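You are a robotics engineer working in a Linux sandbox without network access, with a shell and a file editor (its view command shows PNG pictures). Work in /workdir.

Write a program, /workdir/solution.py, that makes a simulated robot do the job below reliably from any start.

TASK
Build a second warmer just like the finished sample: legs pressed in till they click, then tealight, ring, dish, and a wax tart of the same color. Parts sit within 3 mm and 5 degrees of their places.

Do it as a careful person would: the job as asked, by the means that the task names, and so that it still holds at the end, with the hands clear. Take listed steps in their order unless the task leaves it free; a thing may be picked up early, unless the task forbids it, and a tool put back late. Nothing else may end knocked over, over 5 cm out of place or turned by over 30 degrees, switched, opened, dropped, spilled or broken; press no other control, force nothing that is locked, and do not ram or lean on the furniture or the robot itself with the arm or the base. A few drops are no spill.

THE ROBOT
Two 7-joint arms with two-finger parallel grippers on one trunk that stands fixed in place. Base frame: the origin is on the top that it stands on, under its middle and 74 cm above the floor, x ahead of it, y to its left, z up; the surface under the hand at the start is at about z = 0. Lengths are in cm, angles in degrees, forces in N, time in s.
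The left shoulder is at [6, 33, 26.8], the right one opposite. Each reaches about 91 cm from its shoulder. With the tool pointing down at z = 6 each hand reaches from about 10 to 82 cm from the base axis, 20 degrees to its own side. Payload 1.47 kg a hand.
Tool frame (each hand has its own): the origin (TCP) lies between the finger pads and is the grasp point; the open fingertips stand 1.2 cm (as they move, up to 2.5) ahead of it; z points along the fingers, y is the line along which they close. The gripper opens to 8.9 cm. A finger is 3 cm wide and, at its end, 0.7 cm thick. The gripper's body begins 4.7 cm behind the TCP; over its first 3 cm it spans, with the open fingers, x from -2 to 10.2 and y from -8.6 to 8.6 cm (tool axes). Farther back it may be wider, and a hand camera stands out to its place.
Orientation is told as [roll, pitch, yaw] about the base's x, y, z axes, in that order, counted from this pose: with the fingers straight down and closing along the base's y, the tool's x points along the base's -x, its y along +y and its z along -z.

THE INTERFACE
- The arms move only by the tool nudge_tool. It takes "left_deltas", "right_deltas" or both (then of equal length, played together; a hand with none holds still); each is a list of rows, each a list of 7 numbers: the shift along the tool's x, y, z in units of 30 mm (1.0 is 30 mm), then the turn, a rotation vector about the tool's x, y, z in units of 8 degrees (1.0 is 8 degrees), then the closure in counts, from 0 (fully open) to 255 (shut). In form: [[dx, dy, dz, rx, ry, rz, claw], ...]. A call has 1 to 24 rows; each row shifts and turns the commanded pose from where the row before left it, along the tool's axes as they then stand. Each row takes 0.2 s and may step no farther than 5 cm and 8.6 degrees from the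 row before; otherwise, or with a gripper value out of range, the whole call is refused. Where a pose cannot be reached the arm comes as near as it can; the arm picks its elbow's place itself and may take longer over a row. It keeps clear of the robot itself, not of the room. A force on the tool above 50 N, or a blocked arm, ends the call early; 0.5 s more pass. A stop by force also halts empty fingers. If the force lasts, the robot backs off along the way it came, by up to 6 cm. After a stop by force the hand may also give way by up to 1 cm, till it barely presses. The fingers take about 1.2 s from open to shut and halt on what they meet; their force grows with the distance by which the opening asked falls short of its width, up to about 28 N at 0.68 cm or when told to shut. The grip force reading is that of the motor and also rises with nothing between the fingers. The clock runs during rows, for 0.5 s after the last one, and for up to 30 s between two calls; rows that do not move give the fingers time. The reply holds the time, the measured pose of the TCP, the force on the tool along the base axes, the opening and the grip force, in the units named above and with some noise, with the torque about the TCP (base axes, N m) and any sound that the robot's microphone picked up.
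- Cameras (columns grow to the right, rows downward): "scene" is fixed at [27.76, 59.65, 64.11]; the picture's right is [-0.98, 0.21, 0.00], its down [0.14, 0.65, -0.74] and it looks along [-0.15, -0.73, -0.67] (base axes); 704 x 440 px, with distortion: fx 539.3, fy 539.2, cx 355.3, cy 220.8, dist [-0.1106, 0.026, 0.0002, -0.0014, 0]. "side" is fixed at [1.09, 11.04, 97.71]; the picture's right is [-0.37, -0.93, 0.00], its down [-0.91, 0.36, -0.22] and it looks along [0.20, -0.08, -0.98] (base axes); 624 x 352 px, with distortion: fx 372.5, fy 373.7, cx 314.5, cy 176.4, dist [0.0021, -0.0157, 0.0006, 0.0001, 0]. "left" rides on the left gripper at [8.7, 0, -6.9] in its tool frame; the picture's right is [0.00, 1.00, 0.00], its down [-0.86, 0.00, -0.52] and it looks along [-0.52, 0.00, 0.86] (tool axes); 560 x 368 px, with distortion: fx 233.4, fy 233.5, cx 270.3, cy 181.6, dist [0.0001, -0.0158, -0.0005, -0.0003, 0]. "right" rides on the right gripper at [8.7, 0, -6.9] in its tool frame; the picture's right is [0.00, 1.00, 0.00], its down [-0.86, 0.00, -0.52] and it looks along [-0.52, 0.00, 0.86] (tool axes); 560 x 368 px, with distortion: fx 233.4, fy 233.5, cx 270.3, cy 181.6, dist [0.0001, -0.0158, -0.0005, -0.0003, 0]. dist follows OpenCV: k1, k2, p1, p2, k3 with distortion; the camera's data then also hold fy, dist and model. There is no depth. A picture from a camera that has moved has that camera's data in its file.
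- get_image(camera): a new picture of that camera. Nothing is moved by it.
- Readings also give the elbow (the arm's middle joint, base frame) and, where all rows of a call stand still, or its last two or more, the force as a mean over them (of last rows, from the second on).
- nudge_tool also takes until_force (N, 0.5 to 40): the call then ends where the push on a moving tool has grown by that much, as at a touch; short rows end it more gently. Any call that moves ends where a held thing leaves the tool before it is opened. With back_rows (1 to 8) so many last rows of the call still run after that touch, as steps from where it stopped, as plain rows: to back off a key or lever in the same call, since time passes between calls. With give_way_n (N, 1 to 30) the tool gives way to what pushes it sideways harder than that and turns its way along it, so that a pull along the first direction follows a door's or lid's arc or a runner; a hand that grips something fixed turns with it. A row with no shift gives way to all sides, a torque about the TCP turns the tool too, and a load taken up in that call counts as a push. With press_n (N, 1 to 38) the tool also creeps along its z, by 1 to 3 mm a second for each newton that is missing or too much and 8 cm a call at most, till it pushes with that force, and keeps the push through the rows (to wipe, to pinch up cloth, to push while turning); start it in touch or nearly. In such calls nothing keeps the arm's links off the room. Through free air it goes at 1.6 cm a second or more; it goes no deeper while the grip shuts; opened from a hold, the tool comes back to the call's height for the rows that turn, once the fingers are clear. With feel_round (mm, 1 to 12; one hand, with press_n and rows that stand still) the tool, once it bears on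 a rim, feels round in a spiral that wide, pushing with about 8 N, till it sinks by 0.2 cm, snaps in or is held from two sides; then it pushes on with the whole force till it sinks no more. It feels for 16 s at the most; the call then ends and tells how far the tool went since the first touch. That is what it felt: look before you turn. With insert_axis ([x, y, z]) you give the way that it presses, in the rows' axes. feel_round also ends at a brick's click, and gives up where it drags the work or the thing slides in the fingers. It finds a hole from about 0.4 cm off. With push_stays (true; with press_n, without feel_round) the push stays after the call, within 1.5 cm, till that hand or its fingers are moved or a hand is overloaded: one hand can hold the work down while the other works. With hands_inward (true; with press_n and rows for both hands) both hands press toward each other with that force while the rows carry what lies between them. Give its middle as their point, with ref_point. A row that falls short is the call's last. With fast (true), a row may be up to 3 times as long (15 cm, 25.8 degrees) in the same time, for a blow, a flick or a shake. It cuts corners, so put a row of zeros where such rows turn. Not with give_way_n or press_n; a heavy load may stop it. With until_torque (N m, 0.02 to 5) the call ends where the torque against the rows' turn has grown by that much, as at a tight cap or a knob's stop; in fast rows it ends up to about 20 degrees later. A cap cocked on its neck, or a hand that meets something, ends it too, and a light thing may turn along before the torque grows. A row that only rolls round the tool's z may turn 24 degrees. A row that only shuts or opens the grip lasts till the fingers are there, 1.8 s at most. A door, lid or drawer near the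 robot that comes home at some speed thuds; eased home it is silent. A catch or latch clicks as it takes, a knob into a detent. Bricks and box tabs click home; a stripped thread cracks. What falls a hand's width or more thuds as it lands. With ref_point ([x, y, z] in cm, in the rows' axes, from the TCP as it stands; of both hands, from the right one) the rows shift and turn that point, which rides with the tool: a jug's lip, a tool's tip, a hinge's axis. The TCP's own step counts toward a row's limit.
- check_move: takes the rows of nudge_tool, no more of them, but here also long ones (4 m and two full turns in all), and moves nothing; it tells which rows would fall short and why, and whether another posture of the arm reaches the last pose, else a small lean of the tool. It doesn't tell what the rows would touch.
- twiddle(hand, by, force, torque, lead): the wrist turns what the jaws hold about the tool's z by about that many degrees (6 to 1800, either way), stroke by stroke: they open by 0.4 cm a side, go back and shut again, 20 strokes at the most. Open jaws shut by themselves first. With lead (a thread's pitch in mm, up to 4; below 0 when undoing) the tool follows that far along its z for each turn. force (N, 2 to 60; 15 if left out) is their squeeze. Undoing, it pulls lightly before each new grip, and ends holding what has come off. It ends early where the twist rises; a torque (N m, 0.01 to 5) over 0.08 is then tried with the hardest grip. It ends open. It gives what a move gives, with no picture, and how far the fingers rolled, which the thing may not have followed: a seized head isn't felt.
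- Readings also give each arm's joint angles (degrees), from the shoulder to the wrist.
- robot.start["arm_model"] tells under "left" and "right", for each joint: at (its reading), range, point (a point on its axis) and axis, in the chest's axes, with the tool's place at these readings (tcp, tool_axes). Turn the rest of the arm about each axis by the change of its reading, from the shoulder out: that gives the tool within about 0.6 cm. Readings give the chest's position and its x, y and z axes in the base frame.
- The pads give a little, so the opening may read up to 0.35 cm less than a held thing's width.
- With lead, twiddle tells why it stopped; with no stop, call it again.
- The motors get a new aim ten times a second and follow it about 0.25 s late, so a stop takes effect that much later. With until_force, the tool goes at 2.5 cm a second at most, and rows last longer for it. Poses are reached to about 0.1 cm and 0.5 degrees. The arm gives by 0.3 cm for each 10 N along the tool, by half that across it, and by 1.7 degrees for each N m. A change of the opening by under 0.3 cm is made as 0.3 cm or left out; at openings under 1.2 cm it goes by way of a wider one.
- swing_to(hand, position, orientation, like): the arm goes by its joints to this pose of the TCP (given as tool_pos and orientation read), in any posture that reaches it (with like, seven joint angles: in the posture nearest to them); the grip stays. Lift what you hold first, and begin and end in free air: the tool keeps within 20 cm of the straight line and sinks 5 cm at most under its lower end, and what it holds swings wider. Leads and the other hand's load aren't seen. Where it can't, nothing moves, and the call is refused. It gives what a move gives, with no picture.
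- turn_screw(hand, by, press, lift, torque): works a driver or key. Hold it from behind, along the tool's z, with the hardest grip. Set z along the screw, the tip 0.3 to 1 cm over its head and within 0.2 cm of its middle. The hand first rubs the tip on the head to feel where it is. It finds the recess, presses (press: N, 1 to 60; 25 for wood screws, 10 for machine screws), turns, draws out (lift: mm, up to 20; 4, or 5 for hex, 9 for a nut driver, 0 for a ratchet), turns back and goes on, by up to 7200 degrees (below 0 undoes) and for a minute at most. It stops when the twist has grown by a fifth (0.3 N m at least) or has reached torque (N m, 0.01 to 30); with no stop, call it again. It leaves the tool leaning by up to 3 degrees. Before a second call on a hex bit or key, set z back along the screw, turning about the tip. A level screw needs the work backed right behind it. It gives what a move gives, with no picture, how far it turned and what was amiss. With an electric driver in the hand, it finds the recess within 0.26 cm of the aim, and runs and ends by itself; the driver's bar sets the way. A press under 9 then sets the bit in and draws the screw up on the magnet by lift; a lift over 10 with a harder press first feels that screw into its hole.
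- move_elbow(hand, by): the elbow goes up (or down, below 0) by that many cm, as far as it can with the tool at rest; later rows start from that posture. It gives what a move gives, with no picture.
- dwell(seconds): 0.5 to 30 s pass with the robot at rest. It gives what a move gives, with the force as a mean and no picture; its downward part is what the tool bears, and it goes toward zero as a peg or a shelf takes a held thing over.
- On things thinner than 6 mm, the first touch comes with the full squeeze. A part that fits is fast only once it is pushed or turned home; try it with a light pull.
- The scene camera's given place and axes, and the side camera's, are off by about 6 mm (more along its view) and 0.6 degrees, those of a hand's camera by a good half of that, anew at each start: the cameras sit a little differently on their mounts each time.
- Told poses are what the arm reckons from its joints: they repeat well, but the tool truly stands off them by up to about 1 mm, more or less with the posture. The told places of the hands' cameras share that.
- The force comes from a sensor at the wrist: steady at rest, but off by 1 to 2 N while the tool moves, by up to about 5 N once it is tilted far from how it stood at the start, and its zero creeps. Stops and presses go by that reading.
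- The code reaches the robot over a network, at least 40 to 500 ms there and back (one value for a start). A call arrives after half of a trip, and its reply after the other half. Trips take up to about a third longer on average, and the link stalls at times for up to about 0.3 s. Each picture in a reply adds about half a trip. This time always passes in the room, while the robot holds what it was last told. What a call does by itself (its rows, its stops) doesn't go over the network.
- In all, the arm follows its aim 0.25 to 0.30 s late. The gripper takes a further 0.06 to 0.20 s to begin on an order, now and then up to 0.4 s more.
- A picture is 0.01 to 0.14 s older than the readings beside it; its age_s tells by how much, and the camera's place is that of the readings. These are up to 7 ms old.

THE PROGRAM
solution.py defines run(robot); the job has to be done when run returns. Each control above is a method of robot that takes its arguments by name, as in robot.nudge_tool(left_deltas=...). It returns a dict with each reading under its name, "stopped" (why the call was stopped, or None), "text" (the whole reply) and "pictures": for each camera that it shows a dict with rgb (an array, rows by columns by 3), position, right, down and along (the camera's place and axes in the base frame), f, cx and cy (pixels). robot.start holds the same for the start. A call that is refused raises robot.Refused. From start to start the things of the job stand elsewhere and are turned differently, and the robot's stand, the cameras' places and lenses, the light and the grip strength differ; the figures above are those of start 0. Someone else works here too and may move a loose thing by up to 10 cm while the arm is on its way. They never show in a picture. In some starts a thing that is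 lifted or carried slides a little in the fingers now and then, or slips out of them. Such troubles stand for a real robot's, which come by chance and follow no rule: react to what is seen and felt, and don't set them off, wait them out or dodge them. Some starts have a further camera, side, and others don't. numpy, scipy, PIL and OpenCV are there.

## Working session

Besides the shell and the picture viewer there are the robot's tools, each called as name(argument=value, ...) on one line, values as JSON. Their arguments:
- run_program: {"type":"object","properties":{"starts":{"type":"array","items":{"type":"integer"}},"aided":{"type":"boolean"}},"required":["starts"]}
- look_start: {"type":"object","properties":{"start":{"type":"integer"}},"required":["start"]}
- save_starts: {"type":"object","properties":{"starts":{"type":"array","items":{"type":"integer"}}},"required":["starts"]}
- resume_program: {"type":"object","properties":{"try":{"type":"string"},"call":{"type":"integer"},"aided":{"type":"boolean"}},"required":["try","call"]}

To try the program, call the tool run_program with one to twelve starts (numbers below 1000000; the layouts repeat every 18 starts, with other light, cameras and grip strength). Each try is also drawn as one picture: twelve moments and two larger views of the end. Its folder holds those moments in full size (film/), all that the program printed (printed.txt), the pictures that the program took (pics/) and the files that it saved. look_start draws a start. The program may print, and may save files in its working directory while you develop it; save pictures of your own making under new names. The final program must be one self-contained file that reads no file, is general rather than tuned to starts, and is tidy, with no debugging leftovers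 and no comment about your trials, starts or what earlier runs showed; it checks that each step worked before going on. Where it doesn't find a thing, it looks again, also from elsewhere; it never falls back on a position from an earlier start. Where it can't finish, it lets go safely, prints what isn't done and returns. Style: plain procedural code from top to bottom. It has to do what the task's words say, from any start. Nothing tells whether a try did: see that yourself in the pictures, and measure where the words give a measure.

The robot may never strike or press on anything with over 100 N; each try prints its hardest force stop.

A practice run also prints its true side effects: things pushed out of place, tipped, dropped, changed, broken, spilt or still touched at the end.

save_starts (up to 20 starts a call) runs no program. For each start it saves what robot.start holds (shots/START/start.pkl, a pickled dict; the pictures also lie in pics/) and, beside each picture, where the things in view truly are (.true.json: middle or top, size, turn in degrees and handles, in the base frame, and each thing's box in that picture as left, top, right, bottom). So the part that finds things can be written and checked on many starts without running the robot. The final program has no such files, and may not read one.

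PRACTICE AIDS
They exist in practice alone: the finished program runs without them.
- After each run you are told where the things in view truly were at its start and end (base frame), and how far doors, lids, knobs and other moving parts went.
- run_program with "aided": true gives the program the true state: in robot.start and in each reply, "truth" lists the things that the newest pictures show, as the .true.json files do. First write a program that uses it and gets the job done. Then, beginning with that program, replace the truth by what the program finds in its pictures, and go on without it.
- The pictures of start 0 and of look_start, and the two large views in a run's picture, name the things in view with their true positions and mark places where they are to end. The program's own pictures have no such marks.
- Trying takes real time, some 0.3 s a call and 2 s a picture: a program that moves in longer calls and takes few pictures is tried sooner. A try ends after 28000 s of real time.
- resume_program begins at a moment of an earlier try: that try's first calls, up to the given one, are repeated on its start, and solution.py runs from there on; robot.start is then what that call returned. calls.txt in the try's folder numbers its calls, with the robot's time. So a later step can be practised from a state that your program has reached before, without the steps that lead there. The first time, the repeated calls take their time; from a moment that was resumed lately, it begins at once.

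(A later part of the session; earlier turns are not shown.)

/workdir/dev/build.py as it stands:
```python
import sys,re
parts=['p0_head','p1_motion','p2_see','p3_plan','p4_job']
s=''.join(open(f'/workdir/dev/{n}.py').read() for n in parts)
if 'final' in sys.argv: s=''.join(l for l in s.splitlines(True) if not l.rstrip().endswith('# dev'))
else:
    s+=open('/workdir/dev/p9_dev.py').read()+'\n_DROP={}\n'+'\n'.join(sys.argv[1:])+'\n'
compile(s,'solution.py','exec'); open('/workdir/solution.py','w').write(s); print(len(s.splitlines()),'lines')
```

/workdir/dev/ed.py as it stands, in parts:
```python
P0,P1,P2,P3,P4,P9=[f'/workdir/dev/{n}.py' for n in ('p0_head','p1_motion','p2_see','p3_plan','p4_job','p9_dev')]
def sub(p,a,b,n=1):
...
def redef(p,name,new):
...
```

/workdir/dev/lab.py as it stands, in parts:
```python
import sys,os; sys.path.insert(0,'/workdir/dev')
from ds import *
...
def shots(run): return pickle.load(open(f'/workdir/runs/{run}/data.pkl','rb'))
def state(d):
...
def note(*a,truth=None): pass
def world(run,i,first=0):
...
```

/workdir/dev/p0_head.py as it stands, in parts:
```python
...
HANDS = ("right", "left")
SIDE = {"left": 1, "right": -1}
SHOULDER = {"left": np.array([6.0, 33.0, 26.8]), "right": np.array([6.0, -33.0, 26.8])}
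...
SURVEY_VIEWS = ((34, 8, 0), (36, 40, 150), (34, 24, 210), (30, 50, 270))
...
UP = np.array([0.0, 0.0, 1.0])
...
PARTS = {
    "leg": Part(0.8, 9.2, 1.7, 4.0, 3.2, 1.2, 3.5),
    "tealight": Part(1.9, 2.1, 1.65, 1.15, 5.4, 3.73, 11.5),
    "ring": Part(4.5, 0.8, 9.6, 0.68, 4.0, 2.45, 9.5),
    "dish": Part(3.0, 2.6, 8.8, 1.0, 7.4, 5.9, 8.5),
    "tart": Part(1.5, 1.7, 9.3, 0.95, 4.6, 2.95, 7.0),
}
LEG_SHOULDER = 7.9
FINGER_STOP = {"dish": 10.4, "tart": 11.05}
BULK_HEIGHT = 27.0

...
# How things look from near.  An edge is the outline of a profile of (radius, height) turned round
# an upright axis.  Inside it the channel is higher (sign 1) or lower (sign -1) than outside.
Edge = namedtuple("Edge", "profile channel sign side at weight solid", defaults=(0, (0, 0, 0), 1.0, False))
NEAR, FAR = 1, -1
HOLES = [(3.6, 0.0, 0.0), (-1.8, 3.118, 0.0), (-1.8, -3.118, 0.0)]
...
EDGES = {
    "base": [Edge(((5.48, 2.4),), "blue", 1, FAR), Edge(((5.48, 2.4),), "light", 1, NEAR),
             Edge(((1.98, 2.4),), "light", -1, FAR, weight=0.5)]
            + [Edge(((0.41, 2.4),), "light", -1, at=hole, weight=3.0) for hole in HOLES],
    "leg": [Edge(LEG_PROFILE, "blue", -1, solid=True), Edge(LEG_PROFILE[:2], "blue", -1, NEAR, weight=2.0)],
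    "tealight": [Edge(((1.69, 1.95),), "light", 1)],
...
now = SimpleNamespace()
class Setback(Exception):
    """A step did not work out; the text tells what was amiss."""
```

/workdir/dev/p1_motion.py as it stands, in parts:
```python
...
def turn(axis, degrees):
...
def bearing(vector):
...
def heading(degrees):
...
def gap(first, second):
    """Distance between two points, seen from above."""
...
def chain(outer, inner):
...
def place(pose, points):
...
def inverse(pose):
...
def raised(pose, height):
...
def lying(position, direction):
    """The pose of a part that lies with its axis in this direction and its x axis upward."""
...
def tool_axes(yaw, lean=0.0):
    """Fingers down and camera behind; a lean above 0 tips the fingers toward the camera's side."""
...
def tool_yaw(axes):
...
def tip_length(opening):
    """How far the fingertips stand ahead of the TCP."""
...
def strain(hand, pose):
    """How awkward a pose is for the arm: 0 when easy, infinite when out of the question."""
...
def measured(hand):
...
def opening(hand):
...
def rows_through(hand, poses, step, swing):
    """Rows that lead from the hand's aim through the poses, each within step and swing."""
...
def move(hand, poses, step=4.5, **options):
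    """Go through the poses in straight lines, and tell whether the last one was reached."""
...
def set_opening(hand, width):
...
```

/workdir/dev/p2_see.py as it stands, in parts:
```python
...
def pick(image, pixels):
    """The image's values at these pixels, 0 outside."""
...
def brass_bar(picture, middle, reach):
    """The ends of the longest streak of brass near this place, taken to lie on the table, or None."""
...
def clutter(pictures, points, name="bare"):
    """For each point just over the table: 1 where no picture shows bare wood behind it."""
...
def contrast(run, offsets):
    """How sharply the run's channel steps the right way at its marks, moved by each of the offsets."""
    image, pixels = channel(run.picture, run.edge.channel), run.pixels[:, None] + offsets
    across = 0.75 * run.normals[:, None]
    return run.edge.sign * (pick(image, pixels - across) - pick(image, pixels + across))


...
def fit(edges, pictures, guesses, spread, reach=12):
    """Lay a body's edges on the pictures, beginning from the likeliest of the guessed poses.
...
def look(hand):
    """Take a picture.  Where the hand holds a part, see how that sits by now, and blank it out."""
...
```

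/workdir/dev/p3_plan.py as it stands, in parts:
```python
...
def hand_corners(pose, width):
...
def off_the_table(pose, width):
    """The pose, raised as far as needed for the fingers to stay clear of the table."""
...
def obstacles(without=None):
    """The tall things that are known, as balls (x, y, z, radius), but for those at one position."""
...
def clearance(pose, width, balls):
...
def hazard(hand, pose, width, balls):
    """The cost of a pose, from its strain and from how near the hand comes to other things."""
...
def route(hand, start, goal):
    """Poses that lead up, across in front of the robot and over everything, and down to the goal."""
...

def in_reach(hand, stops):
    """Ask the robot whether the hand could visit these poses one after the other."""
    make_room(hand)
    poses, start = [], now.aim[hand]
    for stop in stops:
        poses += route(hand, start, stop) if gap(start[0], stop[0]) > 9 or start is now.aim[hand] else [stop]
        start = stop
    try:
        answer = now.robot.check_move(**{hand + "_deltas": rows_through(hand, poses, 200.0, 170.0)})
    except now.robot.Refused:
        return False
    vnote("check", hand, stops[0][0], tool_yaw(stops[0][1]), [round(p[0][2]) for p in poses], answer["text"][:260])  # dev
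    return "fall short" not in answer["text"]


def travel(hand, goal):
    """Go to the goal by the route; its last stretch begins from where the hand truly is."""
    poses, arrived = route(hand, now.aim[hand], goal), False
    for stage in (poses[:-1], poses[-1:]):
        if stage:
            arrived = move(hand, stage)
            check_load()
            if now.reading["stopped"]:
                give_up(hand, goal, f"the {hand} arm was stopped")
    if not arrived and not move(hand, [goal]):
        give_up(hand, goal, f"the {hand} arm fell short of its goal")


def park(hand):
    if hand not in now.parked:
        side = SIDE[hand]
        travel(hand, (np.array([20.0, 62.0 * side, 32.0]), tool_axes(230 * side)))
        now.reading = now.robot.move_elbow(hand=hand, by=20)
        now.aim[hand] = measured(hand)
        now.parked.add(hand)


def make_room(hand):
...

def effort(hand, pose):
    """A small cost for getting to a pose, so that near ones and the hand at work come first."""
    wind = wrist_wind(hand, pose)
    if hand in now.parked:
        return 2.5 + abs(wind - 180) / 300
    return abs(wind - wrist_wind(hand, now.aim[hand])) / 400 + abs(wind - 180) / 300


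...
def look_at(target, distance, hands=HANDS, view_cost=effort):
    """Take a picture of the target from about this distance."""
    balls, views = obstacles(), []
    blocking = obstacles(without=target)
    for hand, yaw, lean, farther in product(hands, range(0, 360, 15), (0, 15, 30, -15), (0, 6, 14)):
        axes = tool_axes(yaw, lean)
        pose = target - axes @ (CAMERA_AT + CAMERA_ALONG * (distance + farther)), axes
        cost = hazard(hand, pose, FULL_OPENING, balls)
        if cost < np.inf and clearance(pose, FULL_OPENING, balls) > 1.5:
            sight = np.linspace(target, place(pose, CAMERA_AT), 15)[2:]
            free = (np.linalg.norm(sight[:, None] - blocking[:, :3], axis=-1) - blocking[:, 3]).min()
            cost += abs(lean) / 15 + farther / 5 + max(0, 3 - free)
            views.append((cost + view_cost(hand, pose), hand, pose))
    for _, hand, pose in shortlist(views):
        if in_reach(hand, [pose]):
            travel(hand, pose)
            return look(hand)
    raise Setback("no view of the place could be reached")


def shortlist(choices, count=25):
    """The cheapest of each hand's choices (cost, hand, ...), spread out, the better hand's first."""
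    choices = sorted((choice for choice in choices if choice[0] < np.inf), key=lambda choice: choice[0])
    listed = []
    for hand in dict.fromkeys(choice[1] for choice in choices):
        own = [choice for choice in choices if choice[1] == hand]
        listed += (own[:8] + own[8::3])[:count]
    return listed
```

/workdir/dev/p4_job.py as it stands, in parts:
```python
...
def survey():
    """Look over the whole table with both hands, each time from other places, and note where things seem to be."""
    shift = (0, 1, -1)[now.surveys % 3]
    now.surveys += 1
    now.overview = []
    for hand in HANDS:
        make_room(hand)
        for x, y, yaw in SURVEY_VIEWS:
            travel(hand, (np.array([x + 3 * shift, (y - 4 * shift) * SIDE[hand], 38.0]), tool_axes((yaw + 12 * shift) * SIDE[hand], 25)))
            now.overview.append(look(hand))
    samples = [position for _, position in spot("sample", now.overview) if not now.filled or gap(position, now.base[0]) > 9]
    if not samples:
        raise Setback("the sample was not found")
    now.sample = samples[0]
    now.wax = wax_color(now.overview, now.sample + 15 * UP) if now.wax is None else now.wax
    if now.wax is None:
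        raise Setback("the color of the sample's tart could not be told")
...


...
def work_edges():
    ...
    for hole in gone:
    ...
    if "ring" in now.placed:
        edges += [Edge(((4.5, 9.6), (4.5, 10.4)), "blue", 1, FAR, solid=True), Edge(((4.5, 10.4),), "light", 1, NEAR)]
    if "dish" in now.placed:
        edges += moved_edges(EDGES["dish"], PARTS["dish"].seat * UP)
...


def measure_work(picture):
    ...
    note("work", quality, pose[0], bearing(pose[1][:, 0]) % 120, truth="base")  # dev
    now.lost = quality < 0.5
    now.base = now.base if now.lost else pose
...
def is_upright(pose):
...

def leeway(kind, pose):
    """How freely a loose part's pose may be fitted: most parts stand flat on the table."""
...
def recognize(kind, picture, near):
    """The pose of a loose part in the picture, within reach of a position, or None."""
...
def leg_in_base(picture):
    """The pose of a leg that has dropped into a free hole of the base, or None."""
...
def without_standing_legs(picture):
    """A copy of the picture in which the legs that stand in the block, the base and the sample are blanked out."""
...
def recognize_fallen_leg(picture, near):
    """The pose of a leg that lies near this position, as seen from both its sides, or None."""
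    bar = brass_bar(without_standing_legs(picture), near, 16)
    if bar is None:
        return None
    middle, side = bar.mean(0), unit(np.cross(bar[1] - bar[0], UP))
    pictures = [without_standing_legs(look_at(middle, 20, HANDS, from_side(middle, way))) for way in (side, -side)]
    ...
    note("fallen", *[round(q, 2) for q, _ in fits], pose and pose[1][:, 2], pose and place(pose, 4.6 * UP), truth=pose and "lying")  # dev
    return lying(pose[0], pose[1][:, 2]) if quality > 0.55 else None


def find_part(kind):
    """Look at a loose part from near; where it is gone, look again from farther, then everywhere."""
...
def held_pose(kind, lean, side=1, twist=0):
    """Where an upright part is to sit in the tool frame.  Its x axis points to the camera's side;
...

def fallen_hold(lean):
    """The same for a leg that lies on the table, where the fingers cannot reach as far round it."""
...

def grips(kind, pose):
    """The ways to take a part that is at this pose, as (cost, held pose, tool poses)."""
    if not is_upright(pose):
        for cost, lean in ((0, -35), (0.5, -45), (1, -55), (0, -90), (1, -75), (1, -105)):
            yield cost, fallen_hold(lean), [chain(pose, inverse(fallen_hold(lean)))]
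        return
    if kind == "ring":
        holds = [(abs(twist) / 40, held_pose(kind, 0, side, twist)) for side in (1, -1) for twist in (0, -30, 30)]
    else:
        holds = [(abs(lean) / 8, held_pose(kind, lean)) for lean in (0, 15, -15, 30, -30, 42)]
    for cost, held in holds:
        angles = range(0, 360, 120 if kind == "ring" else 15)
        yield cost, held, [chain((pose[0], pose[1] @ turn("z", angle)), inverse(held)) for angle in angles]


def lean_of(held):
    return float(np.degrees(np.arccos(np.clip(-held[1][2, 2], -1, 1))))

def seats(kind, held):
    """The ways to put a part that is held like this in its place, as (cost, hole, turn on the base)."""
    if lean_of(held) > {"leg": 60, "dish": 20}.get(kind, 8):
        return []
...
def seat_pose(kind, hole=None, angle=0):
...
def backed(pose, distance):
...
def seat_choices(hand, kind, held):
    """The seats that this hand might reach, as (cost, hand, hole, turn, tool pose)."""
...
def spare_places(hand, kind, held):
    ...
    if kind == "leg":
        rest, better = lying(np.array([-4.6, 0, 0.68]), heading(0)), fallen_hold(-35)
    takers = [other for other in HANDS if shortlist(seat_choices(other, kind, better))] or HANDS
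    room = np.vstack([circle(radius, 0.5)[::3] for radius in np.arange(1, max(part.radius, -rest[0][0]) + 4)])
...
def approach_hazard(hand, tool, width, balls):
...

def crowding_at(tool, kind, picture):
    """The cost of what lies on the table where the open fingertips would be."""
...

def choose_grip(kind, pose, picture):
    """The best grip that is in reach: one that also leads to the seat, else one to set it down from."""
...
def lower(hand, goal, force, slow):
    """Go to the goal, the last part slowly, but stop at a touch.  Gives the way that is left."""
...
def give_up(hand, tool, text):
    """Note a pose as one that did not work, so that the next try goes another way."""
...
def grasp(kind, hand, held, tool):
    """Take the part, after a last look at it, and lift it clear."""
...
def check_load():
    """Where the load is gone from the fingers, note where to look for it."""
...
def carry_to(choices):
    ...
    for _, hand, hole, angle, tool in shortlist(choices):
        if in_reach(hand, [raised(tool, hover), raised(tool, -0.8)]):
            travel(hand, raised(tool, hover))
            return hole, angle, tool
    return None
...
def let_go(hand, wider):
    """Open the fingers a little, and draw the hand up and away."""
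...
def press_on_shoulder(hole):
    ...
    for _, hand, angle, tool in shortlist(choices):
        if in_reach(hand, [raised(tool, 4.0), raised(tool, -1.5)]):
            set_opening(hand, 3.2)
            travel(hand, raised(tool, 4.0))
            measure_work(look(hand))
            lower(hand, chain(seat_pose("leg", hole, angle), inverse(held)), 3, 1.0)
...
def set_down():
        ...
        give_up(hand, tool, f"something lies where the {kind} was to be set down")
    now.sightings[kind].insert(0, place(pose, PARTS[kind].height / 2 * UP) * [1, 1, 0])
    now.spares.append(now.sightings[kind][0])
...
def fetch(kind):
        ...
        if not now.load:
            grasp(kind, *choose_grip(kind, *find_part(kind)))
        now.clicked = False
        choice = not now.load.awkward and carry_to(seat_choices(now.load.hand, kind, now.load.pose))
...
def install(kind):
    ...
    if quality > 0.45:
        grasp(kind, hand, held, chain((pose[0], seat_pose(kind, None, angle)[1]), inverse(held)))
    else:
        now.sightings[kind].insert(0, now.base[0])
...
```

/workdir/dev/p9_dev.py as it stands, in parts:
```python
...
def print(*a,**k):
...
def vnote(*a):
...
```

```bash
cd /workdir && cat > /tmp/e2.py <<'E'
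import sys; sys.path.insert(0,'/workdir/dev')
from ed import *
sub(P0,'''Inside it the channel is higher (sign 1) or lower (sign -1) than outside.''','''Inside it the channel is higher (sign 1) or lower (-1) than outside, or either (0).''')
sub(P0,'Edge(((5.48, 2.4),), "light", 1, NEAR)','Edge(((5.48, 2.4),), "light", 0, NEAR)')
sub(P2,'''    return run.edge.sign * (pick(image, pixels - across) - pick(image, pixels + across))''','''    step = pick(image, pixels - across) - pick(image, pixels + across)
    return run.edge.sign * step if run.edge.sign else np.abs(step)''')
sub(P4,'''Edge(((4.5, 10.4),), "light", 1, NEAR)]
''','''Edge(((4.5, 10.4),), "light", 0, NEAR)]
        edges += [Edge(((0.33, 10.4),), "light", -1, at=hole, weight=2.0) for hole in HOLES]
        edges += [Edge(((2.5, 10.4),), "light", 0)] * ("dish" not in now.placed)
''')
sub(P4,'now.lost = quality < 0.5','now.lost = quality < 0.42')
sub(P3,'''        listed += (own[:8] + own[8::3])[:count]''','''        listed += [own[rank - 1] for rank in np.unique(np.geomspace(1, len(own), count).round().astype(int))]''')
redef(P3,'in_reach','''
def detour(hand, start, goal):
    """A longer route, on which the wrist turns well away from the robot."""
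    hubs = []
    for position, axes in (start, goal):
        swing = turn("z", -30 * SIDE[hand] - bearing(position - SHOULDER[hand]))
        hubs.append((SHOULDER[hand] + 42 * heading(-30 * SIDE[hand]) + 3 * UP, swing @ axes))
    return route(hand, start, hubs[0])[:-1] + route(hand, *hubs)[1:-1] + route(hand, hubs[1], goal)[1:]


def checked_route(hand, goal, then=()):
    """Ask the robot for a route on which the hand gets to the goal, and then to further poses; else None."""
    make_room(hand)
    for plan in (route, detour):
        poses = plan(hand, now.aim[hand], goal)
        try:
            text = now.robot.check_move(**{hand + "_deltas": rows_through(hand, [*poses, *then], 200.0, 170.0)})["text"]
        except now.robot.Refused:
            continue
        vnote("check", hand, plan.__name__, goal[0], tool_yaw(goal[1]), [round(p[0][2]) for p in poses], text[:260])  # dev
        if "fall short" not in text:
            return poses
        if "no clear posture" in text:
            break
    return None
''')
sub(P3,'''def travel(hand, goal):
    """Go to the goal by the route; its last stretch begins from where the hand truly is."""
    poses, arrived = route(hand, now.aim[hand], goal), False
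''','''def travel(hand, poses):
    """Follow a route; its last stretch begins from where the hand truly is."""
    goal, arrived = poses[-1], False
''')
sub(P3,'travel(hand, (np.array([20.0, 62.0 * side, 32.0]), tool_axes(230 * side)))','''goal = np.array([20.0, 62.0 * side, 32.0]), tool_axes(230 * side)
        travel(hand, checked_route(hand, goal) or route(hand, now.aim[hand], goal))''')
sub(P3,'''else None."""
    make_room(hand)
''','''else None."""
''')
sub(P3,'''def effort(hand, pose):''','''def go_to(hand, goal, then=()):
    """Go to the goal if that and the further poses are in reach, and tell whether they are."""
    make_room(hand)
    poses = checked_route(hand, goal, then)
    if poses:
        travel(hand, poses)
    return bool(poses)


def effort(hand, pose):''')
sub(P3,'''        if in_reach(hand, [pose]):
            travel(hand, pose)
            return look(hand)''','''        if go_to(hand, pose):
            return look(hand)''')
sub(P4,'''        make_room(hand)
        for x, y, yaw in SURVEY_VIEWS:
            travel(hand, (np.array([x + 3 * shift, (y - 4 * shift) * SIDE[hand], 38.0]), tool_axes((yaw + 12 * shift) * SIDE[hand], 25)))
            now.overview.append(look(hand))
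''','''        for x, y, yaw in SURVEY_VIEWS:
            position = np.array([x + 3 * shift, (y - 4 * shift) * SIDE[hand], 38.0])
            if go_to(hand, (position, tool_axes((yaw + 12 * shift) * SIDE[hand], 25))):
                pictures.append(look(hand))
    if not pictures:
        raise Setback("the hands could not look over the table")
    now.overview = pictures
''')
sub(P4,'''    now.overview = []
''','''    pictures = []
''')
sub(P4,'''        if in_reach(hand, [raised(tool, hover), raised(tool, -0.8)]):
            travel(hand, raised(tool, hover))
''','''        if go_to(hand, raised(tool, hover), [raised(tool, -0.8)]):
''')
sub(P4,'''        if in_reach(hand, [raised(tool, 4.0), raised(tool, -1.5)]):
            set_opening(hand, 3.2)
            travel(hand, raised(tool, 4.0))
''','''        if go_to(hand, raised(tool, 4.0), [raised(tool, -1.5)]):
            set_opening(hand, 3.2)
''')
# grips
redef(P4,'fallen_hold','''
def fallen_hold(along, lean, yaw=0):
    """The same for a leg that lies on the table: it is taken this far from its foot, with the hand
    leaning toward its pin (above 0) or its foot, and with the camera on that side (yaw 180) or the other."""
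    axes = turn("y", lean) @ tool_axes(yaw)
    tips = (along - 1.5 * np.cos(np.radians(lean)) * np.clip(lean / 25, -1, 1)) * heading(0)
    tool = off_the_table((tips - tip_length(PARTS["leg"].width) * axes[:, 2], axes), PARTS["leg"].width)
    return chain(inverse(tool), lying(0.68 * UP, heading(0)))
''')
redef(P4,'grips','''
def grips(kind, pose):
    """The ways to take a part that is at this pose, as (cost, held pose, whether it is firm, tool poses)."""
    if not is_upright(pose):
        firm = product((2.8, 4.0, 5.2, 6.2, 7.2), (-50, -35, -18, 0, 18, 35, 45, 55))
        for (along, lean), yaw in product([*firm, *END_GRIPS], (0, 180)):
            held, cost = fallen_hold(along, lean, yaw), abs(along - 5.5) / 3 + min(abs(lean), abs(lean - 55)) / 25
            yield cost, held, (along, lean) not in END_GRIPS, [chain(pose, inverse(held))]
        return
    if kind == "ring":
        holds = [(abs(twist) / 40, held_pose(kind, 0, side, twist)) for side in (1, -1) for twist in (0, -30, 30)]
    else:
        holds = [(abs(lean) / 8, held_pose(kind, lean)) for lean in (0, 15, -15, 30, -30, 42)]
    for cost, held in holds:
        angles = range(0, 360, 120 if kind == "ring" else 15)
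        yield cost, held, True, [chain((pose[0], pose[1] @ turn("z", angle)), inverse(held)) for angle in angles]
''')
sub(P0,'LEG_SHOULDER = 7.9\n','LEG_SHOULDER = 7.9\nEND_GRIPS = ((-0.3, 0), (0.0, -12), (0.3, -25), (8.6, 0), (9.5, 0), (8.8, 12))\n')
sub(P4,'fallen_hold(-35)\n','fallen_hold(6.2, 55, 180)\n')
sub(P4,'''    if lean_of(held) > {"leg": 60, "dish": 20}.get(kind, 8):''','''    if lean_of(held) > {"leg": 60, "dish": 20}.get(kind, 8) or (kind == "leg" and inverse(held)[0][2] < 5.5):''')
redef(P4,'crowding_at','''
def crowding_at(tool, kind, gape, pictures):
    """The cost of what lies on the table where the open fingertips would be."""
    tips = place(tool, [(x, side * (gape / 2 + y), tip_length(gape) - z) for x in np.linspace(-1.9, 1.9, 7)
                        for y, z in ((0, 0), (0.5, 0), (1.1, 0), (1.5, 1.8)) for side in (-1, 1)])
    low = tips[tips[:, 2] < (1.15 if kind == "ring" else 2.7)] * [1, 1, 0] + 0.9 * UP
    if not len(low):
        return 0.0
    return (24 * clutter(pictures + now.overview, low) + 3 * clutter(pictures, low)).sum() / len(tips)
''')
redef(P4,'choose_grip','''
def choose_grip(kind, pose, pictures):
    """Bring a hand near the part, for the best grip that is in reach: one that also leads to the seat,
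    else one to set the part down from, else one to drag it clear with."""
    gape, balls, choices = PARTS[kind].gape, obstacles(without=pose[0]), []
    if not is_upright(pose):
        gape, balls = 2.3, obstacles()[obstacles()[:, 2] > 3.5]
    for (cost, held, firm, tools), hand in product(grips(kind, pose), HANDS):
        onward = min([choice[0] for choice in seat_choices(hand, kind, held)] + [np.inf]) if firm else 11
        if firm and (kind != "leg" or not is_upright(pose)):
            onward = min(onward, 7 - cost / 2)
        for tool in tools if onward < np.inf else ():
            risk = approach_hazard(hand, tool, gape, balls)
            if risk < np.inf:
                risk += crowding_at(tool, kind, gape, pictures) * (1 if is_upright(pose) else 2)
                choices.append((cost + onward + risk + effort(hand, tool), hand, held, tool, firm))
    for _, hand, held, tool, firm in shortlist(choices, 40):
        if go_to(hand, backed(tool, max(7.5, PARTS[kind].hover * (pose[0][2] > 1.5))), [tool, raised(tool, 4)]):
            note("grip", kind, hand, "cost", _, "yaw", tool_yaw(tool[1]), "lean", lean_of((0, tool[1])), "crowd", crowding_at(tool, kind, gape, pictures), "at", inverse(held)[0], firm)  # dev
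            set_opening(hand, gape)
            return hand, held, tool, firm
    raise Setback(f"no hand can reach the {kind}")
''')
redef(P4,'grasp','''
def close_on(kind, hand, held, tool):
    """Have a last look at the part, and shut the fingers on it.  Gives its pose."""
    pose = chain(tool, held)
    quality, seen = fit(EDGES[kind], [look(hand)], [pose], leeway(kind, pose))
    note("pregrasp", kind, quality, seen[0], truth=kind)  # dev
    if quality < 0.45:
        give_up(hand, tool, f"the {kind} is no longer where it was")
    if not is_upright(pose):
        pose = lying(seen[0], seen[1][:, 2])
    else:
        pose = seen if kind == "ring" else (seen[0], pose[1])
    tool = chain(pose, inverse(held))
    tool = off_the_table(tool, PARTS[kind].width)
    move(hand, [backed(tool, 4.5 if kind == "leg" else 2.5)], 2.0, until_force=6)
    if now.reading["stopped"] or lower(hand, tool, 4, 0.6) > 0.3:
        give_up(hand, tool, f"the fingers did not get round the {kind}")
    set_opening(hand, 0)
    return pose


def lift(kind, hand, pose):
    """Check that the fingers hold the part, which is at this pose, and lift it clear."""
    if abs(opening(hand) - PARTS[kind].width) > 0.35:
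        give_up(hand, measured(hand), f"the fingers did not close on the {kind}")
    now.load = SimpleNamespace(kind=kind, hand=hand, pose=chain(inverse(measured(hand)), pose), source=pose, awkward=False)
    now.standing = [leg for leg in now.standing if kind != "leg" or gap(leg, pose[0]) > 2]
    now.sightings[kind] = [other for other in now.sightings[kind] if gap(other, middle_of(kind, pose)) > 2.5]
    move(hand, [raised(now.aim[hand], 3.0)], 1.5)
    check_load()


def drag_clear(hand, pose, pictures):
    """Slide a lying leg, held by its end, toward where there is most room round it."""
    def cost(way):
        swept = place(pose, np.outer((1, 3, 5, 7, 9), UP))[:, None] * [1, 1, 0] + np.outer((2, 3.5, 5, 6.5), way)
        risk = hazard(hand, (tool[0] + 4.5 * way, tool[1]), 3.0, obstacles()[obstacles()[:, 2] > 3.5])
        return 20 * clutter(pictures, swept + 0.7 * UP).mean() + risk

    tool = now.aim[hand]
    way = min(map(heading, range(0, 360, 30)), key=cost)
    move(hand, [(tool[0] + 4.5 * way + 0.1 * UP, tool[1])], 0.5, until_force=6)
    note("drag", way, opening(hand), measured(hand)[0] - tool[0])  # dev
    now.sightings["leg"].insert(0, (middle_of("leg", pose) + measured(hand)[0] - tool[0]) * [1, 1, 0])
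    let_go(hand, 1.5)


def pick_up(kind):
    """Find a loose part and take it; a leg that lies too near to something is dragged clear first."""
    for _ in range(3):
        pose, pictures = find_part(kind)
        hand, held, tool, firm = choose_grip(kind, pose, pictures)
        pose = close_on(kind, hand, held, tool)
        if firm:
            lift(kind, hand, pose)
            return
        drag_clear(hand, pose, pictures)
    raise Setback(f"the {kind} could not be got clear")
''')
sub(P4,'            grasp(kind, *choose_grip(kind, *find_part(kind)))\n','            pick_up(kind)\n')
sub(P4,'def leeway(kind, pose):','''def middle_of(kind, pose):
    return place(pose, PARTS[kind].height / 2 * UP)


def leeway(kind, pose):''')
sub(P4,'now.sightings[kind].insert(0, place(pose, PARTS[kind].height / 2 * UP) * [1, 1, 0])','now.sightings[kind].insert(0, middle_of(kind, pose) * [1, 1, 0])')
sub(P4,'''    """The pose of a leg that lies near this position, as seen from both its sides, or None."""
    bar = brass_bar(without_standing_legs(picture), near, 16)
    if bar is None:
        return None
''','''    """The pose of a leg that lies near this position, or None, and pictures from both its sides."""
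    bar = brass_bar(without_standing_legs(picture), near, 16)
    if bar is None:
        return None, [picture]
''')
sub(P4,'    return lying(pose[0], pose[1][:, 2]) if quality > 0.55 else None\n','    return lying(pose[0], pose[1][:, 2]) if quality > 0.55 else None, pictures\n')
redef(P4,'find_part','''
def recognize_leg(picture, near, surveyed):
    """The same for any leg, but one that has been dropped comes before those in the block."""
    pose = leg_in_base(picture) if gap(near, now.base[0]) < 15 else None
    if pose:
        return pose, [picture]
    if len(now.filled) + len(now.standing) < 3:
        pose, pictures = recognize_fallen_leg(picture, near)
        if pose:
            return pose, pictures
    pose = recognize("leg", picture, near)
    block_moved = pose and not surveyed and all(gap(leg, pose[0]) > 1.8 for leg in now.standing)
    return None if block_moved else pose, [picture]


def find_part(kind):
    """Look at a loose part from near; where it is gone, look again from farther, then everywhere.
    Gives its pose and the pictures of it."""
    for attempt in range(3):
        if attempt:
            survey()
        for position, distance in product(now.sightings[kind][:1 + attempt], (22, 34)):
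            picture = look_at(position + PARTS[kind].height / 2 * UP, distance)
            if kind == "leg":
                pose, pictures = recognize_leg(picture, position, attempt > 0)
            else:
                pose, pictures = recognize(kind, picture, position), [picture]
            if pose:
                middle = middle_of(kind, pose) * [1, 1, 0]
                others = [other for other in now.sightings[kind] if gap(other, middle) > 2.5]
                if not is_upright(pose) or gap(middle, now.base[0]) < 5:
                    others = [other for other in others if other is not position]
                now.sightings[kind] = [middle] + others
                return pose, pictures
            now.searched.append((kind, position))
    raise Setback(f"the {kind} was not found")
''')
sub(P4,'''        grasp(kind, hand, held, chain((pose[0], seat_pose(kind, None, angle)[1]), inverse(held)))
''','''        tool = chain((pose[0], seat_pose(kind, None, angle)[1]), inverse(held))
        if go_to(hand, raised(tool, PARTS[kind].hover), [tool]):
            set_opening(hand, PARTS[kind].gape)
            lift(kind, hand, close_on(kind, hand, held, tool))
''')
E
python3 /tmp/e2.py && python3 dev/build.py "_DROP={'leg':(0.7,2,1,32)}" && grep -n "in_reach\|travel(" dev/p*.py; cat > /tmp/v.py <<'E'
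import sys; sys.path.insert(0,'/workdir/dev')
import lab,time
from lab import *
for run,i,first in (('021_start14',39,21),('021_start12',27,0),('021_start15',39,21)):
    p=world(run,i,first); D=shots(run); now.standing=[]
    pics=[state(D[i-1]),p]; it=iter(pics)
    lab.look_at=lambda *a: next(it)
    pose,pics=recognize_fallen_leg(state(D[i-2]),[t for t in D[i]['truth'] if t['name']=='brass leg' and t['tilt']>30][0]['centre'])
    n=[0]
    def go(hand,goal,then=()):
        n[0]+=1; return True
    lab.go_to=go; lab.set_opening=lambda *a:0; lab.note=lambda *a,**k: print(*[np.round(x,2) if isinstance(x,(float,np.ndarray)) else x for x in a]) if a[0]=='grip' else 0
    t=time.time()
    try:
        for k in range(3):
            hand,held,tool,firm=choose_grip('leg',pose,pics); now.failures.append((hand,tool))
    except Setback as e: print(e)
    print(time.time()-t); now.failures=[]
E
python3 /tmp/v.py
```

```text
1568 lines
dev/p3_plan.py:137:def travel(hand, poses):
dev/p3_plan.py:154:        travel(hand, checked_route(hand, goal) or route(hand, now.aim[hand], goal))
dev/p3_plan.py:169:        travel(hand, poses)
grip leg left cost 9.51 yaw 35.54 lean 19.77 crowd 0.24140362 at [2.34 0.   5.95] True
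grip leg left cost 10.08 yaw -144.46 lean 19.77 crowd 0.24140365 at [2.34 0.   5.95] True
grip leg right cost 11.71 yaw -144.46 lean 19.77 crowd 0.24140365 at [2.34 0.   5.95] True
0.9441750049591064
grip leg right cost 8.48 yaw -75.76 lean 33.04 crowd 0.053232364 at [2.43 0.   2.58] True
grip leg right cost 10.15 yaw -255.76 lean 16.04 crowd 0.0508767 at [ 2.34 -0.    3.05] True
grip leg left cost 11.08 yaw -255.76 lean 16.04 crowd 0.0508767 at [ 2.34 -0.    3.05] True
0.9451830387115479
grip leg left cost 38.16 yaw -125.08 lean 19.56 crowd 12.482352 at [2.34 0.   4.95] True
grip leg left cost 40.88 yaw 54.92 lean 36.56 crowd 12.054881 at [ 2.43 -0.    6.42] True
grip leg left cost 41.16 yaw -125.08 lean 19.56 crowd 12.482352 at [2.34 0.   4.95] True
0.8266346454620361
```

```bash
cd /workdir && cat > /tmp/v.py <<'E'
import sys; sys.path.insert(0,'/workdir/dev')
import lab,time
from lab import *
for run,i,first in (('021_start15',39,21),):
    p=world(run,i,first); D=shots(run); now.standing=[]
    pics=[state(D[i-1]),p]; it=iter(pics)
    lab.look_at=lambda *a: next(it)
    pose,pics=recognize_fallen_leg(state(D[i-2]),[t for t in D[i]['truth'] if t['name']=='brass leg' and t['tilt']>30][0]['centre'])
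    print(pose[0],pose[1][:,2],now.base[0],[place(now.base,HOLES[h]) for h in now.filled])
    balls=obstacles(); balls=balls[balls[:,2]>3.5]
    for (a,l),yaw in product(END_GRIPS,(0,180)):
        tool=chain(pose,inverse(fallen_hold(a,l,yaw)))
        print(a,l,yaw,tool[0],'clear',round(clearance(tool,2.3,balls),2),round(clearance(backed(tool,7.5),2.3,balls),2),'minz',hand_corners(tool,2.3)[:,2].min().round(2),[round(strain(h,tool),1) for h in HANDS],round(crowding_at(tool,'leg',2.3,pics),1))
E
python3 /tmp/v.py
```

```text
[ 17.62 -13.02   0.79] [-0.57 -0.82 -0.03] [ 19.99 -20.63   0.08] [array([ 23.29, -22.08,   0.08]), array([ 19.61, -17.05,   0.08])]
-0.3 0 0 [ 17.76 -12.82   2.77] clear -0.6 0.28 minz 0.19 [1.2, 0.0] 2.5
-0.3 0 180 [ 17.76 -12.82   2.77] clear -0.8 0.28 minz 0.19 [inf, 0.0] 2.5
0.0 -12 0 [ 17.48 -13.21   3.03] clear 0.09 1.03 minz 0.25 [0.1, 0.0] 5.4
0.0 -12 180 [ 17.48 -13.21   3.03] clear -0.8 1.03 minz 0.25 [inf, 0.0] 5.4
0.3 -25 0 [ 17.24 -13.55   3.18] clear 0.1 1.97 minz 0.22 [0.0, 0.0] 6.5
0.3 -25 180 [ 17.24 -13.55   3.18] clear -0.09 1.97 minz 0.22 [inf, 0.0] 6.5
8.6 0 0 [ 12.65 -20.1    2.53] clear 0.48 4.35 minz -0.05 [inf, 0.0] 6.4
8.6 0 180 [ 12.65 -20.1    2.53] clear 0.38 4.35 minz -0.05 [inf, 0.0] 6.4
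9.5 0 0 [ 12.13 -20.83   2.5 ] clear 1.35 5.13 minz -0.08 [inf, 0.0] 3.8
9.5 0 180 [ 12.13 -20.83   2.5 ] clear 1.25 5.13 minz -0.08 [inf, 0.0] 3.8
8.8 12 0 [ 12.63 -20.12   2.8 ] clear 1.71 5.67 minz -0.04 [inf, 0.1] 7.6
8.8 12 180 [ 12.63 -20.12   2.8 ] clear 2.57 5.67 minz -0.04 [inf, 0.0] 7.6
```

```bash
cd /workdir && cat > /tmp/e3.py <<'E'
import sys; sys.path.insert(0,'/workdir/dev')
from ed import *
sub(P4,'fallen_hold(6.2, 55, 180)','fallen_hold(6.2, 55)')
sub(P4,'''not in END_GRIPS, [chain(pose, inverse(held))]''','''not in END_GRIPS, [off_the_table(chain(pose, inverse(held)), 2.3)]''')
sub(P4,'''    tool = chain(pose, inverse(held))
    tool = off_the_table(tool, PARTS[kind].width)
''','''    tool = off_the_table(chain(pose, inverse(held)), opening(hand))
''')
sub(P4,'''and with the camera on that side (yaw 180) or the other.''','''and with the camera toward its foot (yaw 0) or its pin.''')
E
python3 /tmp/e3.py && python3 dev/build.py "_DROP={'leg':(0.7,2,1,32)}"; cat > dev/lg2.sh <<'E'
#!/bin/bash
# lg2.sh run [max lines] : the story of a run from its first drop on
grep -E "DROP|fallen|grip |PRINT|set down|feel|press|drag|pin |survey|in base.* 0\.[5-9][0-9] \[| work 0\.[0-5]|seated" /workdir/runs/$1/log.txt | sed 's/  | err/ err/; s/PRINT Setback://; s/ tilt 0 yaw.*//; s/\(survey\).*\(standing [0-9]\).*/\1 \2/; s/0\.\([0-9][0-9]\)/.\1/g; s/ off \[.*//' | cut -c1-${W:-150} | awk "/${3:-DROP|slipped}/{p=1} p" | head -${2:-30}
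E
chmod +x dev/lg2.sh
```

```text
1567 lines
```

run_program(starts=[12,14,15,16], aided=true)

```text
start 12: the program ran to its end; ended at 491 s after 379 calls; force stops 0; side effects: none; picture: runs/022_start12/film.png
truly, at the start (base frame, cm): warmer base middle [16.9, -15.2, 1.2], turned 12.0 degrees; tall tealight middle [21.3, 2.8, 1.1], turned 84.0 degrees; warmer ring middle [22.6, -30.3, 1.1], turned 53.0 degrees; warmer dish middle [14.9, -49.0, 1.3], turned 7.0 degrees; pink wax tart middle [54.4, -6.0, 0.9], turned -179.0 degrees; brass leg middle [32.6, 4.2, 5.9], turned -73.0 degrees; brass leg middle [34.1, -0.6, 5.9], turned -73.0 degrees; brass leg middle [35.6, -5.3, 5.9], turned -73.0 degrees; sample warmer middle [45.0, -17.0, 7.7], turned -90.0 degrees; leg block middle [34.1, -0.6, 1.0], turned -73.0 degrees; leaflet middle [55.6, -55.0, 13.3], turned 90.0 degrees; green wax tart middle [34.0, -42.0, 0.9], turned -90.0 degrees; ring rest middle [26.5, -32.0, 0.5], turned -90.0 degrees; carousel turntable middle [73.0, -27.0, 10.3], turned 90.0 degrees; teal party t-shirt middle [76.4, 18.0, 0.2], its own corners (two of the hem, then the upper outer ends) [[99.5, 34.7, 0.2], [99.5, 1.4, 0.2], [64.9, -7.2, 0.3], [64.9, 43.2, 0.3]], the middle of its top edge [56.1, 18.0, 0.2], 100% lying open
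truly, at the end (base frame, cm): warmer base middle [16.9, -15.2, 1.2], turned 13.0 degrees; tall tealight middle [16.9, -15.2, 2.7], turned 133.0 degrees; warmer ring middle [16.9, -15.2, 10.0], turned 12.0 degrees; warmer dish middle [17.0, -15.2, 10.1], turned 170.0 degrees; pink wax tart middle [16.8, -15.1, 10.2], turned -52.0 degrees; brass leg middle [20.3, -16.3, 6.3], turned -61.0 degrees; brass leg middle [14.2, -17.7, 6.3], turned -90.0 degrees; brass leg middle [16.1, -11.7, 6.3], turned -115.0 degrees; green wax tart middle [34.0, -42.0, 0.9], turned -90.0 degrees; ring rest middle [27.6, -33.9, 0.5], turned -97.0 degrees; leaflet middle [55.6, -55.0, 13.3], turned 90.0 degrees
Setback: the leg slipped out of the fingers.
Setback: the leg slipped out of the fingers.
Setback: the ring slipped out of the fingers.
The warmer is built.

start 14: the program ran to its end; ended at 623 s after 392 calls; force stops 0; side effects: none; picture: runs/022_start14/film.png
truly, at the start (base frame, cm): warmer base middle [22.2, -2.1, 1.2], turned -156.0 degrees; tall tealight middle [15.3, 9.6, 1.1], turned 96.0 degrees; warmer ring middle [21.9, -25.1, 1.4], turned 17.0 degrees; warmer dish middle [25.3, -44.4, 1.3], turned -142.0 degrees; pink wax tart middle [43.1, 7.1, 0.9], turned 33.0 degrees; brass leg middle [34.0, 19.1, 5.9], turned -129.0 degrees; brass leg middle [30.8, 15.3, 5.9], turned -129.0 degrees; brass leg middle [27.7, 11.4, 5.9], turned -129.0 degrees; leg block middle [30.8, 15.3, 1.0], turned -129.0 degrees; sample warmer middle [45.0, -7.0, 7.7], turned -90.0 degrees; green wax tart middle [34.0, -32.0, 0.9], turned -90.0 degrees; leaflet middle [55.6, -45.0, 13.3], turned 90.0 degrees; ring rest middle [19.8, -25.1, 0.5], turned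 -111.0 degrees; carousel turntable middle [73.0, -17.0, 10.3], turned 90.0 degrees
truly, at the end (base frame, cm): warmer base middle [22.2, -2.1, 1.2], turned -157.0 degrees; tall tealight middle [22.2, -2.2, 2.7], turned 118.0 degrees; warmer ring middle [22.2, -2.2, 10.0], turned -37.0 degrees; warmer dish middle [22.2, -2.2, 10.1], turned -30.0 degrees; pink wax tart middle [22.3, -2.2, 10.2], turned 21.0 degrees; brass leg middle [23.6, -5.4, 6.3], turned -81.0 degrees; brass leg middle [24.4, 0.8, 6.3], turned -121.0 degrees; brass leg middle [18.6, -1.7, 6.3], turned -125.0 degrees
Setback: the leg slipped out of the fingers.
Setback: the leg slipped out of the fingers.
The warmer is built.

start 15: the program ran to its end; ended at 865 s after 528 calls; force stops 0; side effects: none; picture: runs/022_start15/film.png
truly, at the start (base frame, cm): warmer base middle [19.8, -20.5, 1.2], turned 8.0 degrees; tall tealight middle [11.6, 13.3, 1.1], turned -83.0 degrees; warmer ring middle [28.4, -36.2, 1.1], turned -18.0 degrees; warmer dish middle [20.3, -58.5, 1.3], turned -158.0 degrees; pink wax tart middle [6.5, -6.3, 0.9], turned 123.0 degrees; brass leg middle [21.9, 3.1, 5.9], turned -100.0 degrees; brass leg middle [21.0, -1.8, 5.9], turned -100.0 degrees; brass leg middle [20.1, -6.8, 5.9], turned -100.0 degrees; leaflet middle [50.6, -60.0, 13.3], turned 90.0 degrees; green wax tart middle [29.0, -47.0, 0.9], turned -90.0 degrees; sample warmer middle [40.0, -22.0, 7.7], turned -90.0 degrees; ring rest middle [33.4, -35.6, 0.5], turned -67.0 degrees; leg block middle [21.0, -1.8, 1.0], turned -100.0 degrees; carousel turntable middle [68.0, -32.0, 10.3], turned 90.0 degrees; cream chime candle middle [69.0, -75.7, 5.8], turned 90.0 degrees
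truly, at the end (base frame, cm): warmer base middle [19.8, -20.5, 1.2], turned 7.0 degrees; tall tealight middle [19.9, -20.5, 2.7], turned 17.0 degrees; warmer ring middle [19.9, -20.5, 10.0], turned 7.0 degrees; warmer dish middle [19.9, -20.6, 10.1], turned -1.0 degrees; pink wax tart middle [20.0, -20.5, 10.2], turned -168.0 degrees; brass leg middle [23.2, -21.9, 6.3], turned -65.0 degrees; brass leg middle [17.0, -22.7, 6.3], turned -142.0 degrees; brass leg middle [19.4, -16.9, 6.3], turned -117.0 degrees; green wax tart middle [29.0, -47.0, 0.9], turned -90.0 degrees; leaflet middle [50.6, -60.0, 13.3], turned 90.0 degrees; ring rest middle [33.2, -34.9, 0.5], turned -66.0 degrees
Setback: the leg slipped out of the fingers.
Setback: the leg slipped out of the fingers.
Setback: the fingers did not close on the leg.
Setback: the fingers did not close on the ring.
Setback: the fingers did not close on the ring.
The warmer is built.

start 16: the program ran to its end; ended at 467 s after 369 calls; force stops 0; side effects: none; picture: runs/022_start16/film.png
truly, at the start (base frame, cm): warmer base middle [16.9, -11.5, 1.2], turned -58.0 degrees; tall tealight middle [24.3, 11.5, 1.1], turned -87.0 degrees; warmer ring middle [24.9, -32.5, 1.4], turned 163.0 degrees; warmer dish middle [22.9, -53.0, 1.3], turned 150.0 degrees; pink wax tart middle [44.2, -2.5, 0.9], turned 167.0 degrees; brass leg middle [30.2, -2.2, 5.9], turned -82.0 degrees; brass leg middle [30.9, -7.2, 5.9], turned -82.0 degrees; brass leg middle [31.6, -12.1, 5.9], turned -82.0 degrees; sample warmer middle [45.0, -17.0, 7.7], turned -90.0 degrees; leg block middle [30.9, -7.2, 1.0], turned -82.0 degrees; leaflet middle [55.6, -55.0, 13.3], turned 90.0 degrees; green wax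 tart middle [34.0, -42.0, 0.9], turned -90.0 degrees; ring rest middle [21.9, -34.5, 0.5], turned -108.0 degrees; carousel turntable middle [73.0, -27.0, 10.3], turned 90.0 degrees; teal party t-shirt middle [76.4, 18.0, 0.2], its own corners (two of the hem, then the upper outer ends) [[99.5, 34.7, 0.2], [99.5, 1.4, 0.2], [64.9, -7.2, 0.3], [64.9, 43.2, 0.3]], the middle of its top edge [56.1, 18.0, 0.2], 100% lying open
truly, at the end (base frame, cm): warmer base middle [16.9, -11.6, 1.2], turned -59.0 degrees; tall tealight middle [16.8, -11.6, 2.7], turned -131.0 degrees; warmer ring middle [16.9, -11.6, 10.0], turned -179.0 degrees; warmer dish middle [16.9, -11.5, 10.1], turned -134.0 degrees; pink wax tart middle [16.9, -11.5, 10.2], turned 164.0 degrees; brass leg middle [16.9, -15.2, 6.3], turned -38.0 degrees; brass leg middle [13.7, -9.8, 6.3], turned -132.0 degrees; brass leg middle [20.0, -9.7, 6.3], turned -101.0 degrees; green wax tart middle [34.0, -42.0, 0.9], turned -90.0 degrees; ring rest middle [21.9, -34.5, 0.5], turned -108.0 degrees; leaflet middle [55.6, -55.0, 13.3], turned 90.0 degrees
Setback: the leg slipped out of the fingers.
Setback: the leg slipped out of the fingers.
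Setback: the fingers did not close on the tealight.
The warmer is built.
```

```bash
cd /workdir; for s in 12 14 15 16; do echo == $s; dev/lg2.sh 022_start$s 60 | grep -v "seated\|feel [^l].* 0 0 \|grip [^l]\|DROP" ; done
```

```text
== 12
156 #18  the leg slipped out of the fingers. 
166 #19 grip leg right cost 1.16 yaw -9.00 lean .00 crowd .00 at [.00 .00 7.73] True 
183 #21  the leg slipped out of the fingers. 
188 #22 leg in base 0 .89 [.00 -.03 .02] 
191 #22 grip leg right cost 1.47 yaw -108.03 lean .00 crowd .00 at [.00 .00 7.73] True 
209 #24 feel leg 0 0 left .15 True
215 #24 press 7 [-.03 -.03 -.21] F [-2.90 -.30 21.30] True 
226 #25 grip leg right cost 2.05 yaw -9.00 lean .00 crowd .00 at [.00 .00 7.73] True 
245 #27 feel leg 0 0 left .19 True
251 #27 press 7 [.04 .00 -.23] F [-1.60 -1.30 21.50] True 
261 #28 grip leg right cost 3.02 yaw -12.00 lean 15.00 crowd .00 at [.27 -.00 7.64] True 
280 #30 feel leg 0 0 left .02 True
285 #30 press 6 [.03 -.07 -.16] F [.50 -5.50 2.70] True 
355 #36  the ring slipped out of the fingers. 
491 #48 PRINT The warmer is built. 
== 14
172 #18  the leg slipped out of the fingers. 
196 #21 fallen .36 .26 .22 .44 .65 .38 [.01 -.14 .99] [27.64 1.88 5.89] err [-.06 -.52 -.01]
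203 #21 grip leg right cost .25 yaw -114.29 lean 8.20 crowd .00 at [.00 .00 7.73] True 
226 #23 feel leg 0 0 left .31 True
239 #23 press 11 [-.11 -.22 -1.02] F [-.60 .10 18.00] False 
255 #24 pin .55 
268 #24 press 11 [.05 -.02 -.54] F [-2.40 -.80 25.80] True 
281 #25 grip leg right cost .17 yaw -135.00 lean .00 crowd .00 at [.00 .00 7.73] True 
305 #27 feel leg 0 0 left .13 True
311 #27 press 5 [.00 .04 -.12] F [-.50 -.80 13.20] True 
329 #29 grip leg right cost .29 yaw -12.00 lean .00 crowd .00 at [.00 .00 7.73] True 
352 #31  the leg slipped out of the fingers. 
362 #32 leg in base 2 .94 [-.05 -.04 .03] 
367 #32 grip leg right cost .63 yaw -66.62 lean .00 crowd .00 at [.00 .00 7.73] True 
389 #34 feel leg 0 0 left .05 True
396 #34 press 6 [.01 -.05 -.16] F [-1.30 -4.10 18.70] True 
622 #50 PRINT The warmer is built. 
== 15
210 #18  the leg slipped out of the fingers. 
222 #19 grip leg right cost 2.11 yaw -105.00 lean .00 crowd .00 at [.00 .00 7.73] True 
246 #21 feel leg 0 0 left .39 True
252 #21 press 6 [-.11 .03 -.51] F [-5.80 -1.60 12.00] True 
267 #22 grip leg right cost 2.50 yaw -105.00 lean .00 crowd .00 at [.00 .00 7.73] True 
283 #23  the leg slipped out of the fingers. 
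293 #24 grip leg right cost 2.46 yaw -105.00 lean .00 crowd .00 at [.00 .00 7.73] True 
317 #26 feel leg 0 0 left .13 True
325 #26 press 7 [.04 -.01 -.25] F [.90 -4.10 17.30] True 
355 #27 grip leg left cost 3.56 yaw -24.00 lean .00 crowd .00 at [.00 .00 7.73] True 
386 #29 set down leg left .07 [34.00 -12.60 5.71] 
409 #32 fallen .85 .54 .85 .52 .51 .85 [-.10 .99 -.02] [33.20 -6.10 .78] err [.10 -.00 .08] tilt 92 yaw 39
422 #32 grip leg left cost 2.40 yaw -84.33 lean 56.38 crowd .00 at [5.08 .00 6.41] True 
432 #33  the fingers did not close on the leg. 
456 #36 fallen .82 .58 .81 .57 .54 .82 [-.10 .99 -.03] [33.21 -6.08 .74] err [.11 .02 .04] tilt 92 yaw 39
464 #36 grip leg left cost 2.54 yaw -264.30 lean 56.59 crowd .08 at [2.20 .00 8.41] True 
491 #38 feel leg 0 0 left .19 True
502 #38 press 10 [.01 -.01 -.47] F [.10 .40 18.60] False 
539 #39 pin .55 
550 #39 press 10 [-.02 .01 -.59] F [.00 -.40 26.90] True 
634 #45  the fingers did not close on the ring. 
664 #47  the fingers did not close on the ring. 
806 #58 set down tart left .27 [3.00 -.00 .00] 
865 #62 PRINT The warmer is built. 
== 16
195 #22  the leg slipped out of the fingers. 
201 #23 leg in base 0 .94 [-.04 -.04 .03] 
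204 #23 grip leg right cost 1.27 yaw -148.68 lean .00 crowd .00 at [.00 .00 7.73] True 
220 #25  the leg slipped out of the fingers. 
225 #26 leg in base 0 .94 [-.06 -.02 .01] 
228 #26 grip leg right cost 2.30 yaw -148.63 lean .00 crowd .00 at [.00 .00 7.73] True 
245 #28 feel leg 0 0 left .01 True
249 #28 press 5 [-.07 -.09 -.20] F [-2.10 -4.40 18.30] True 
260 #29 grip leg right cost 2.09 yaw -135.00 lean .00 crowd .00 at [.00 .00 7.73] True 
279 #31 feel leg 0 0 left .09 True
285 #31 press 7 [.02 -.03 -.18] F [-.80 -2.30 21.20] True 
306 #33  the fingers did not close on the tealight. 
467 #50 PRINT The warmer is built. 
```

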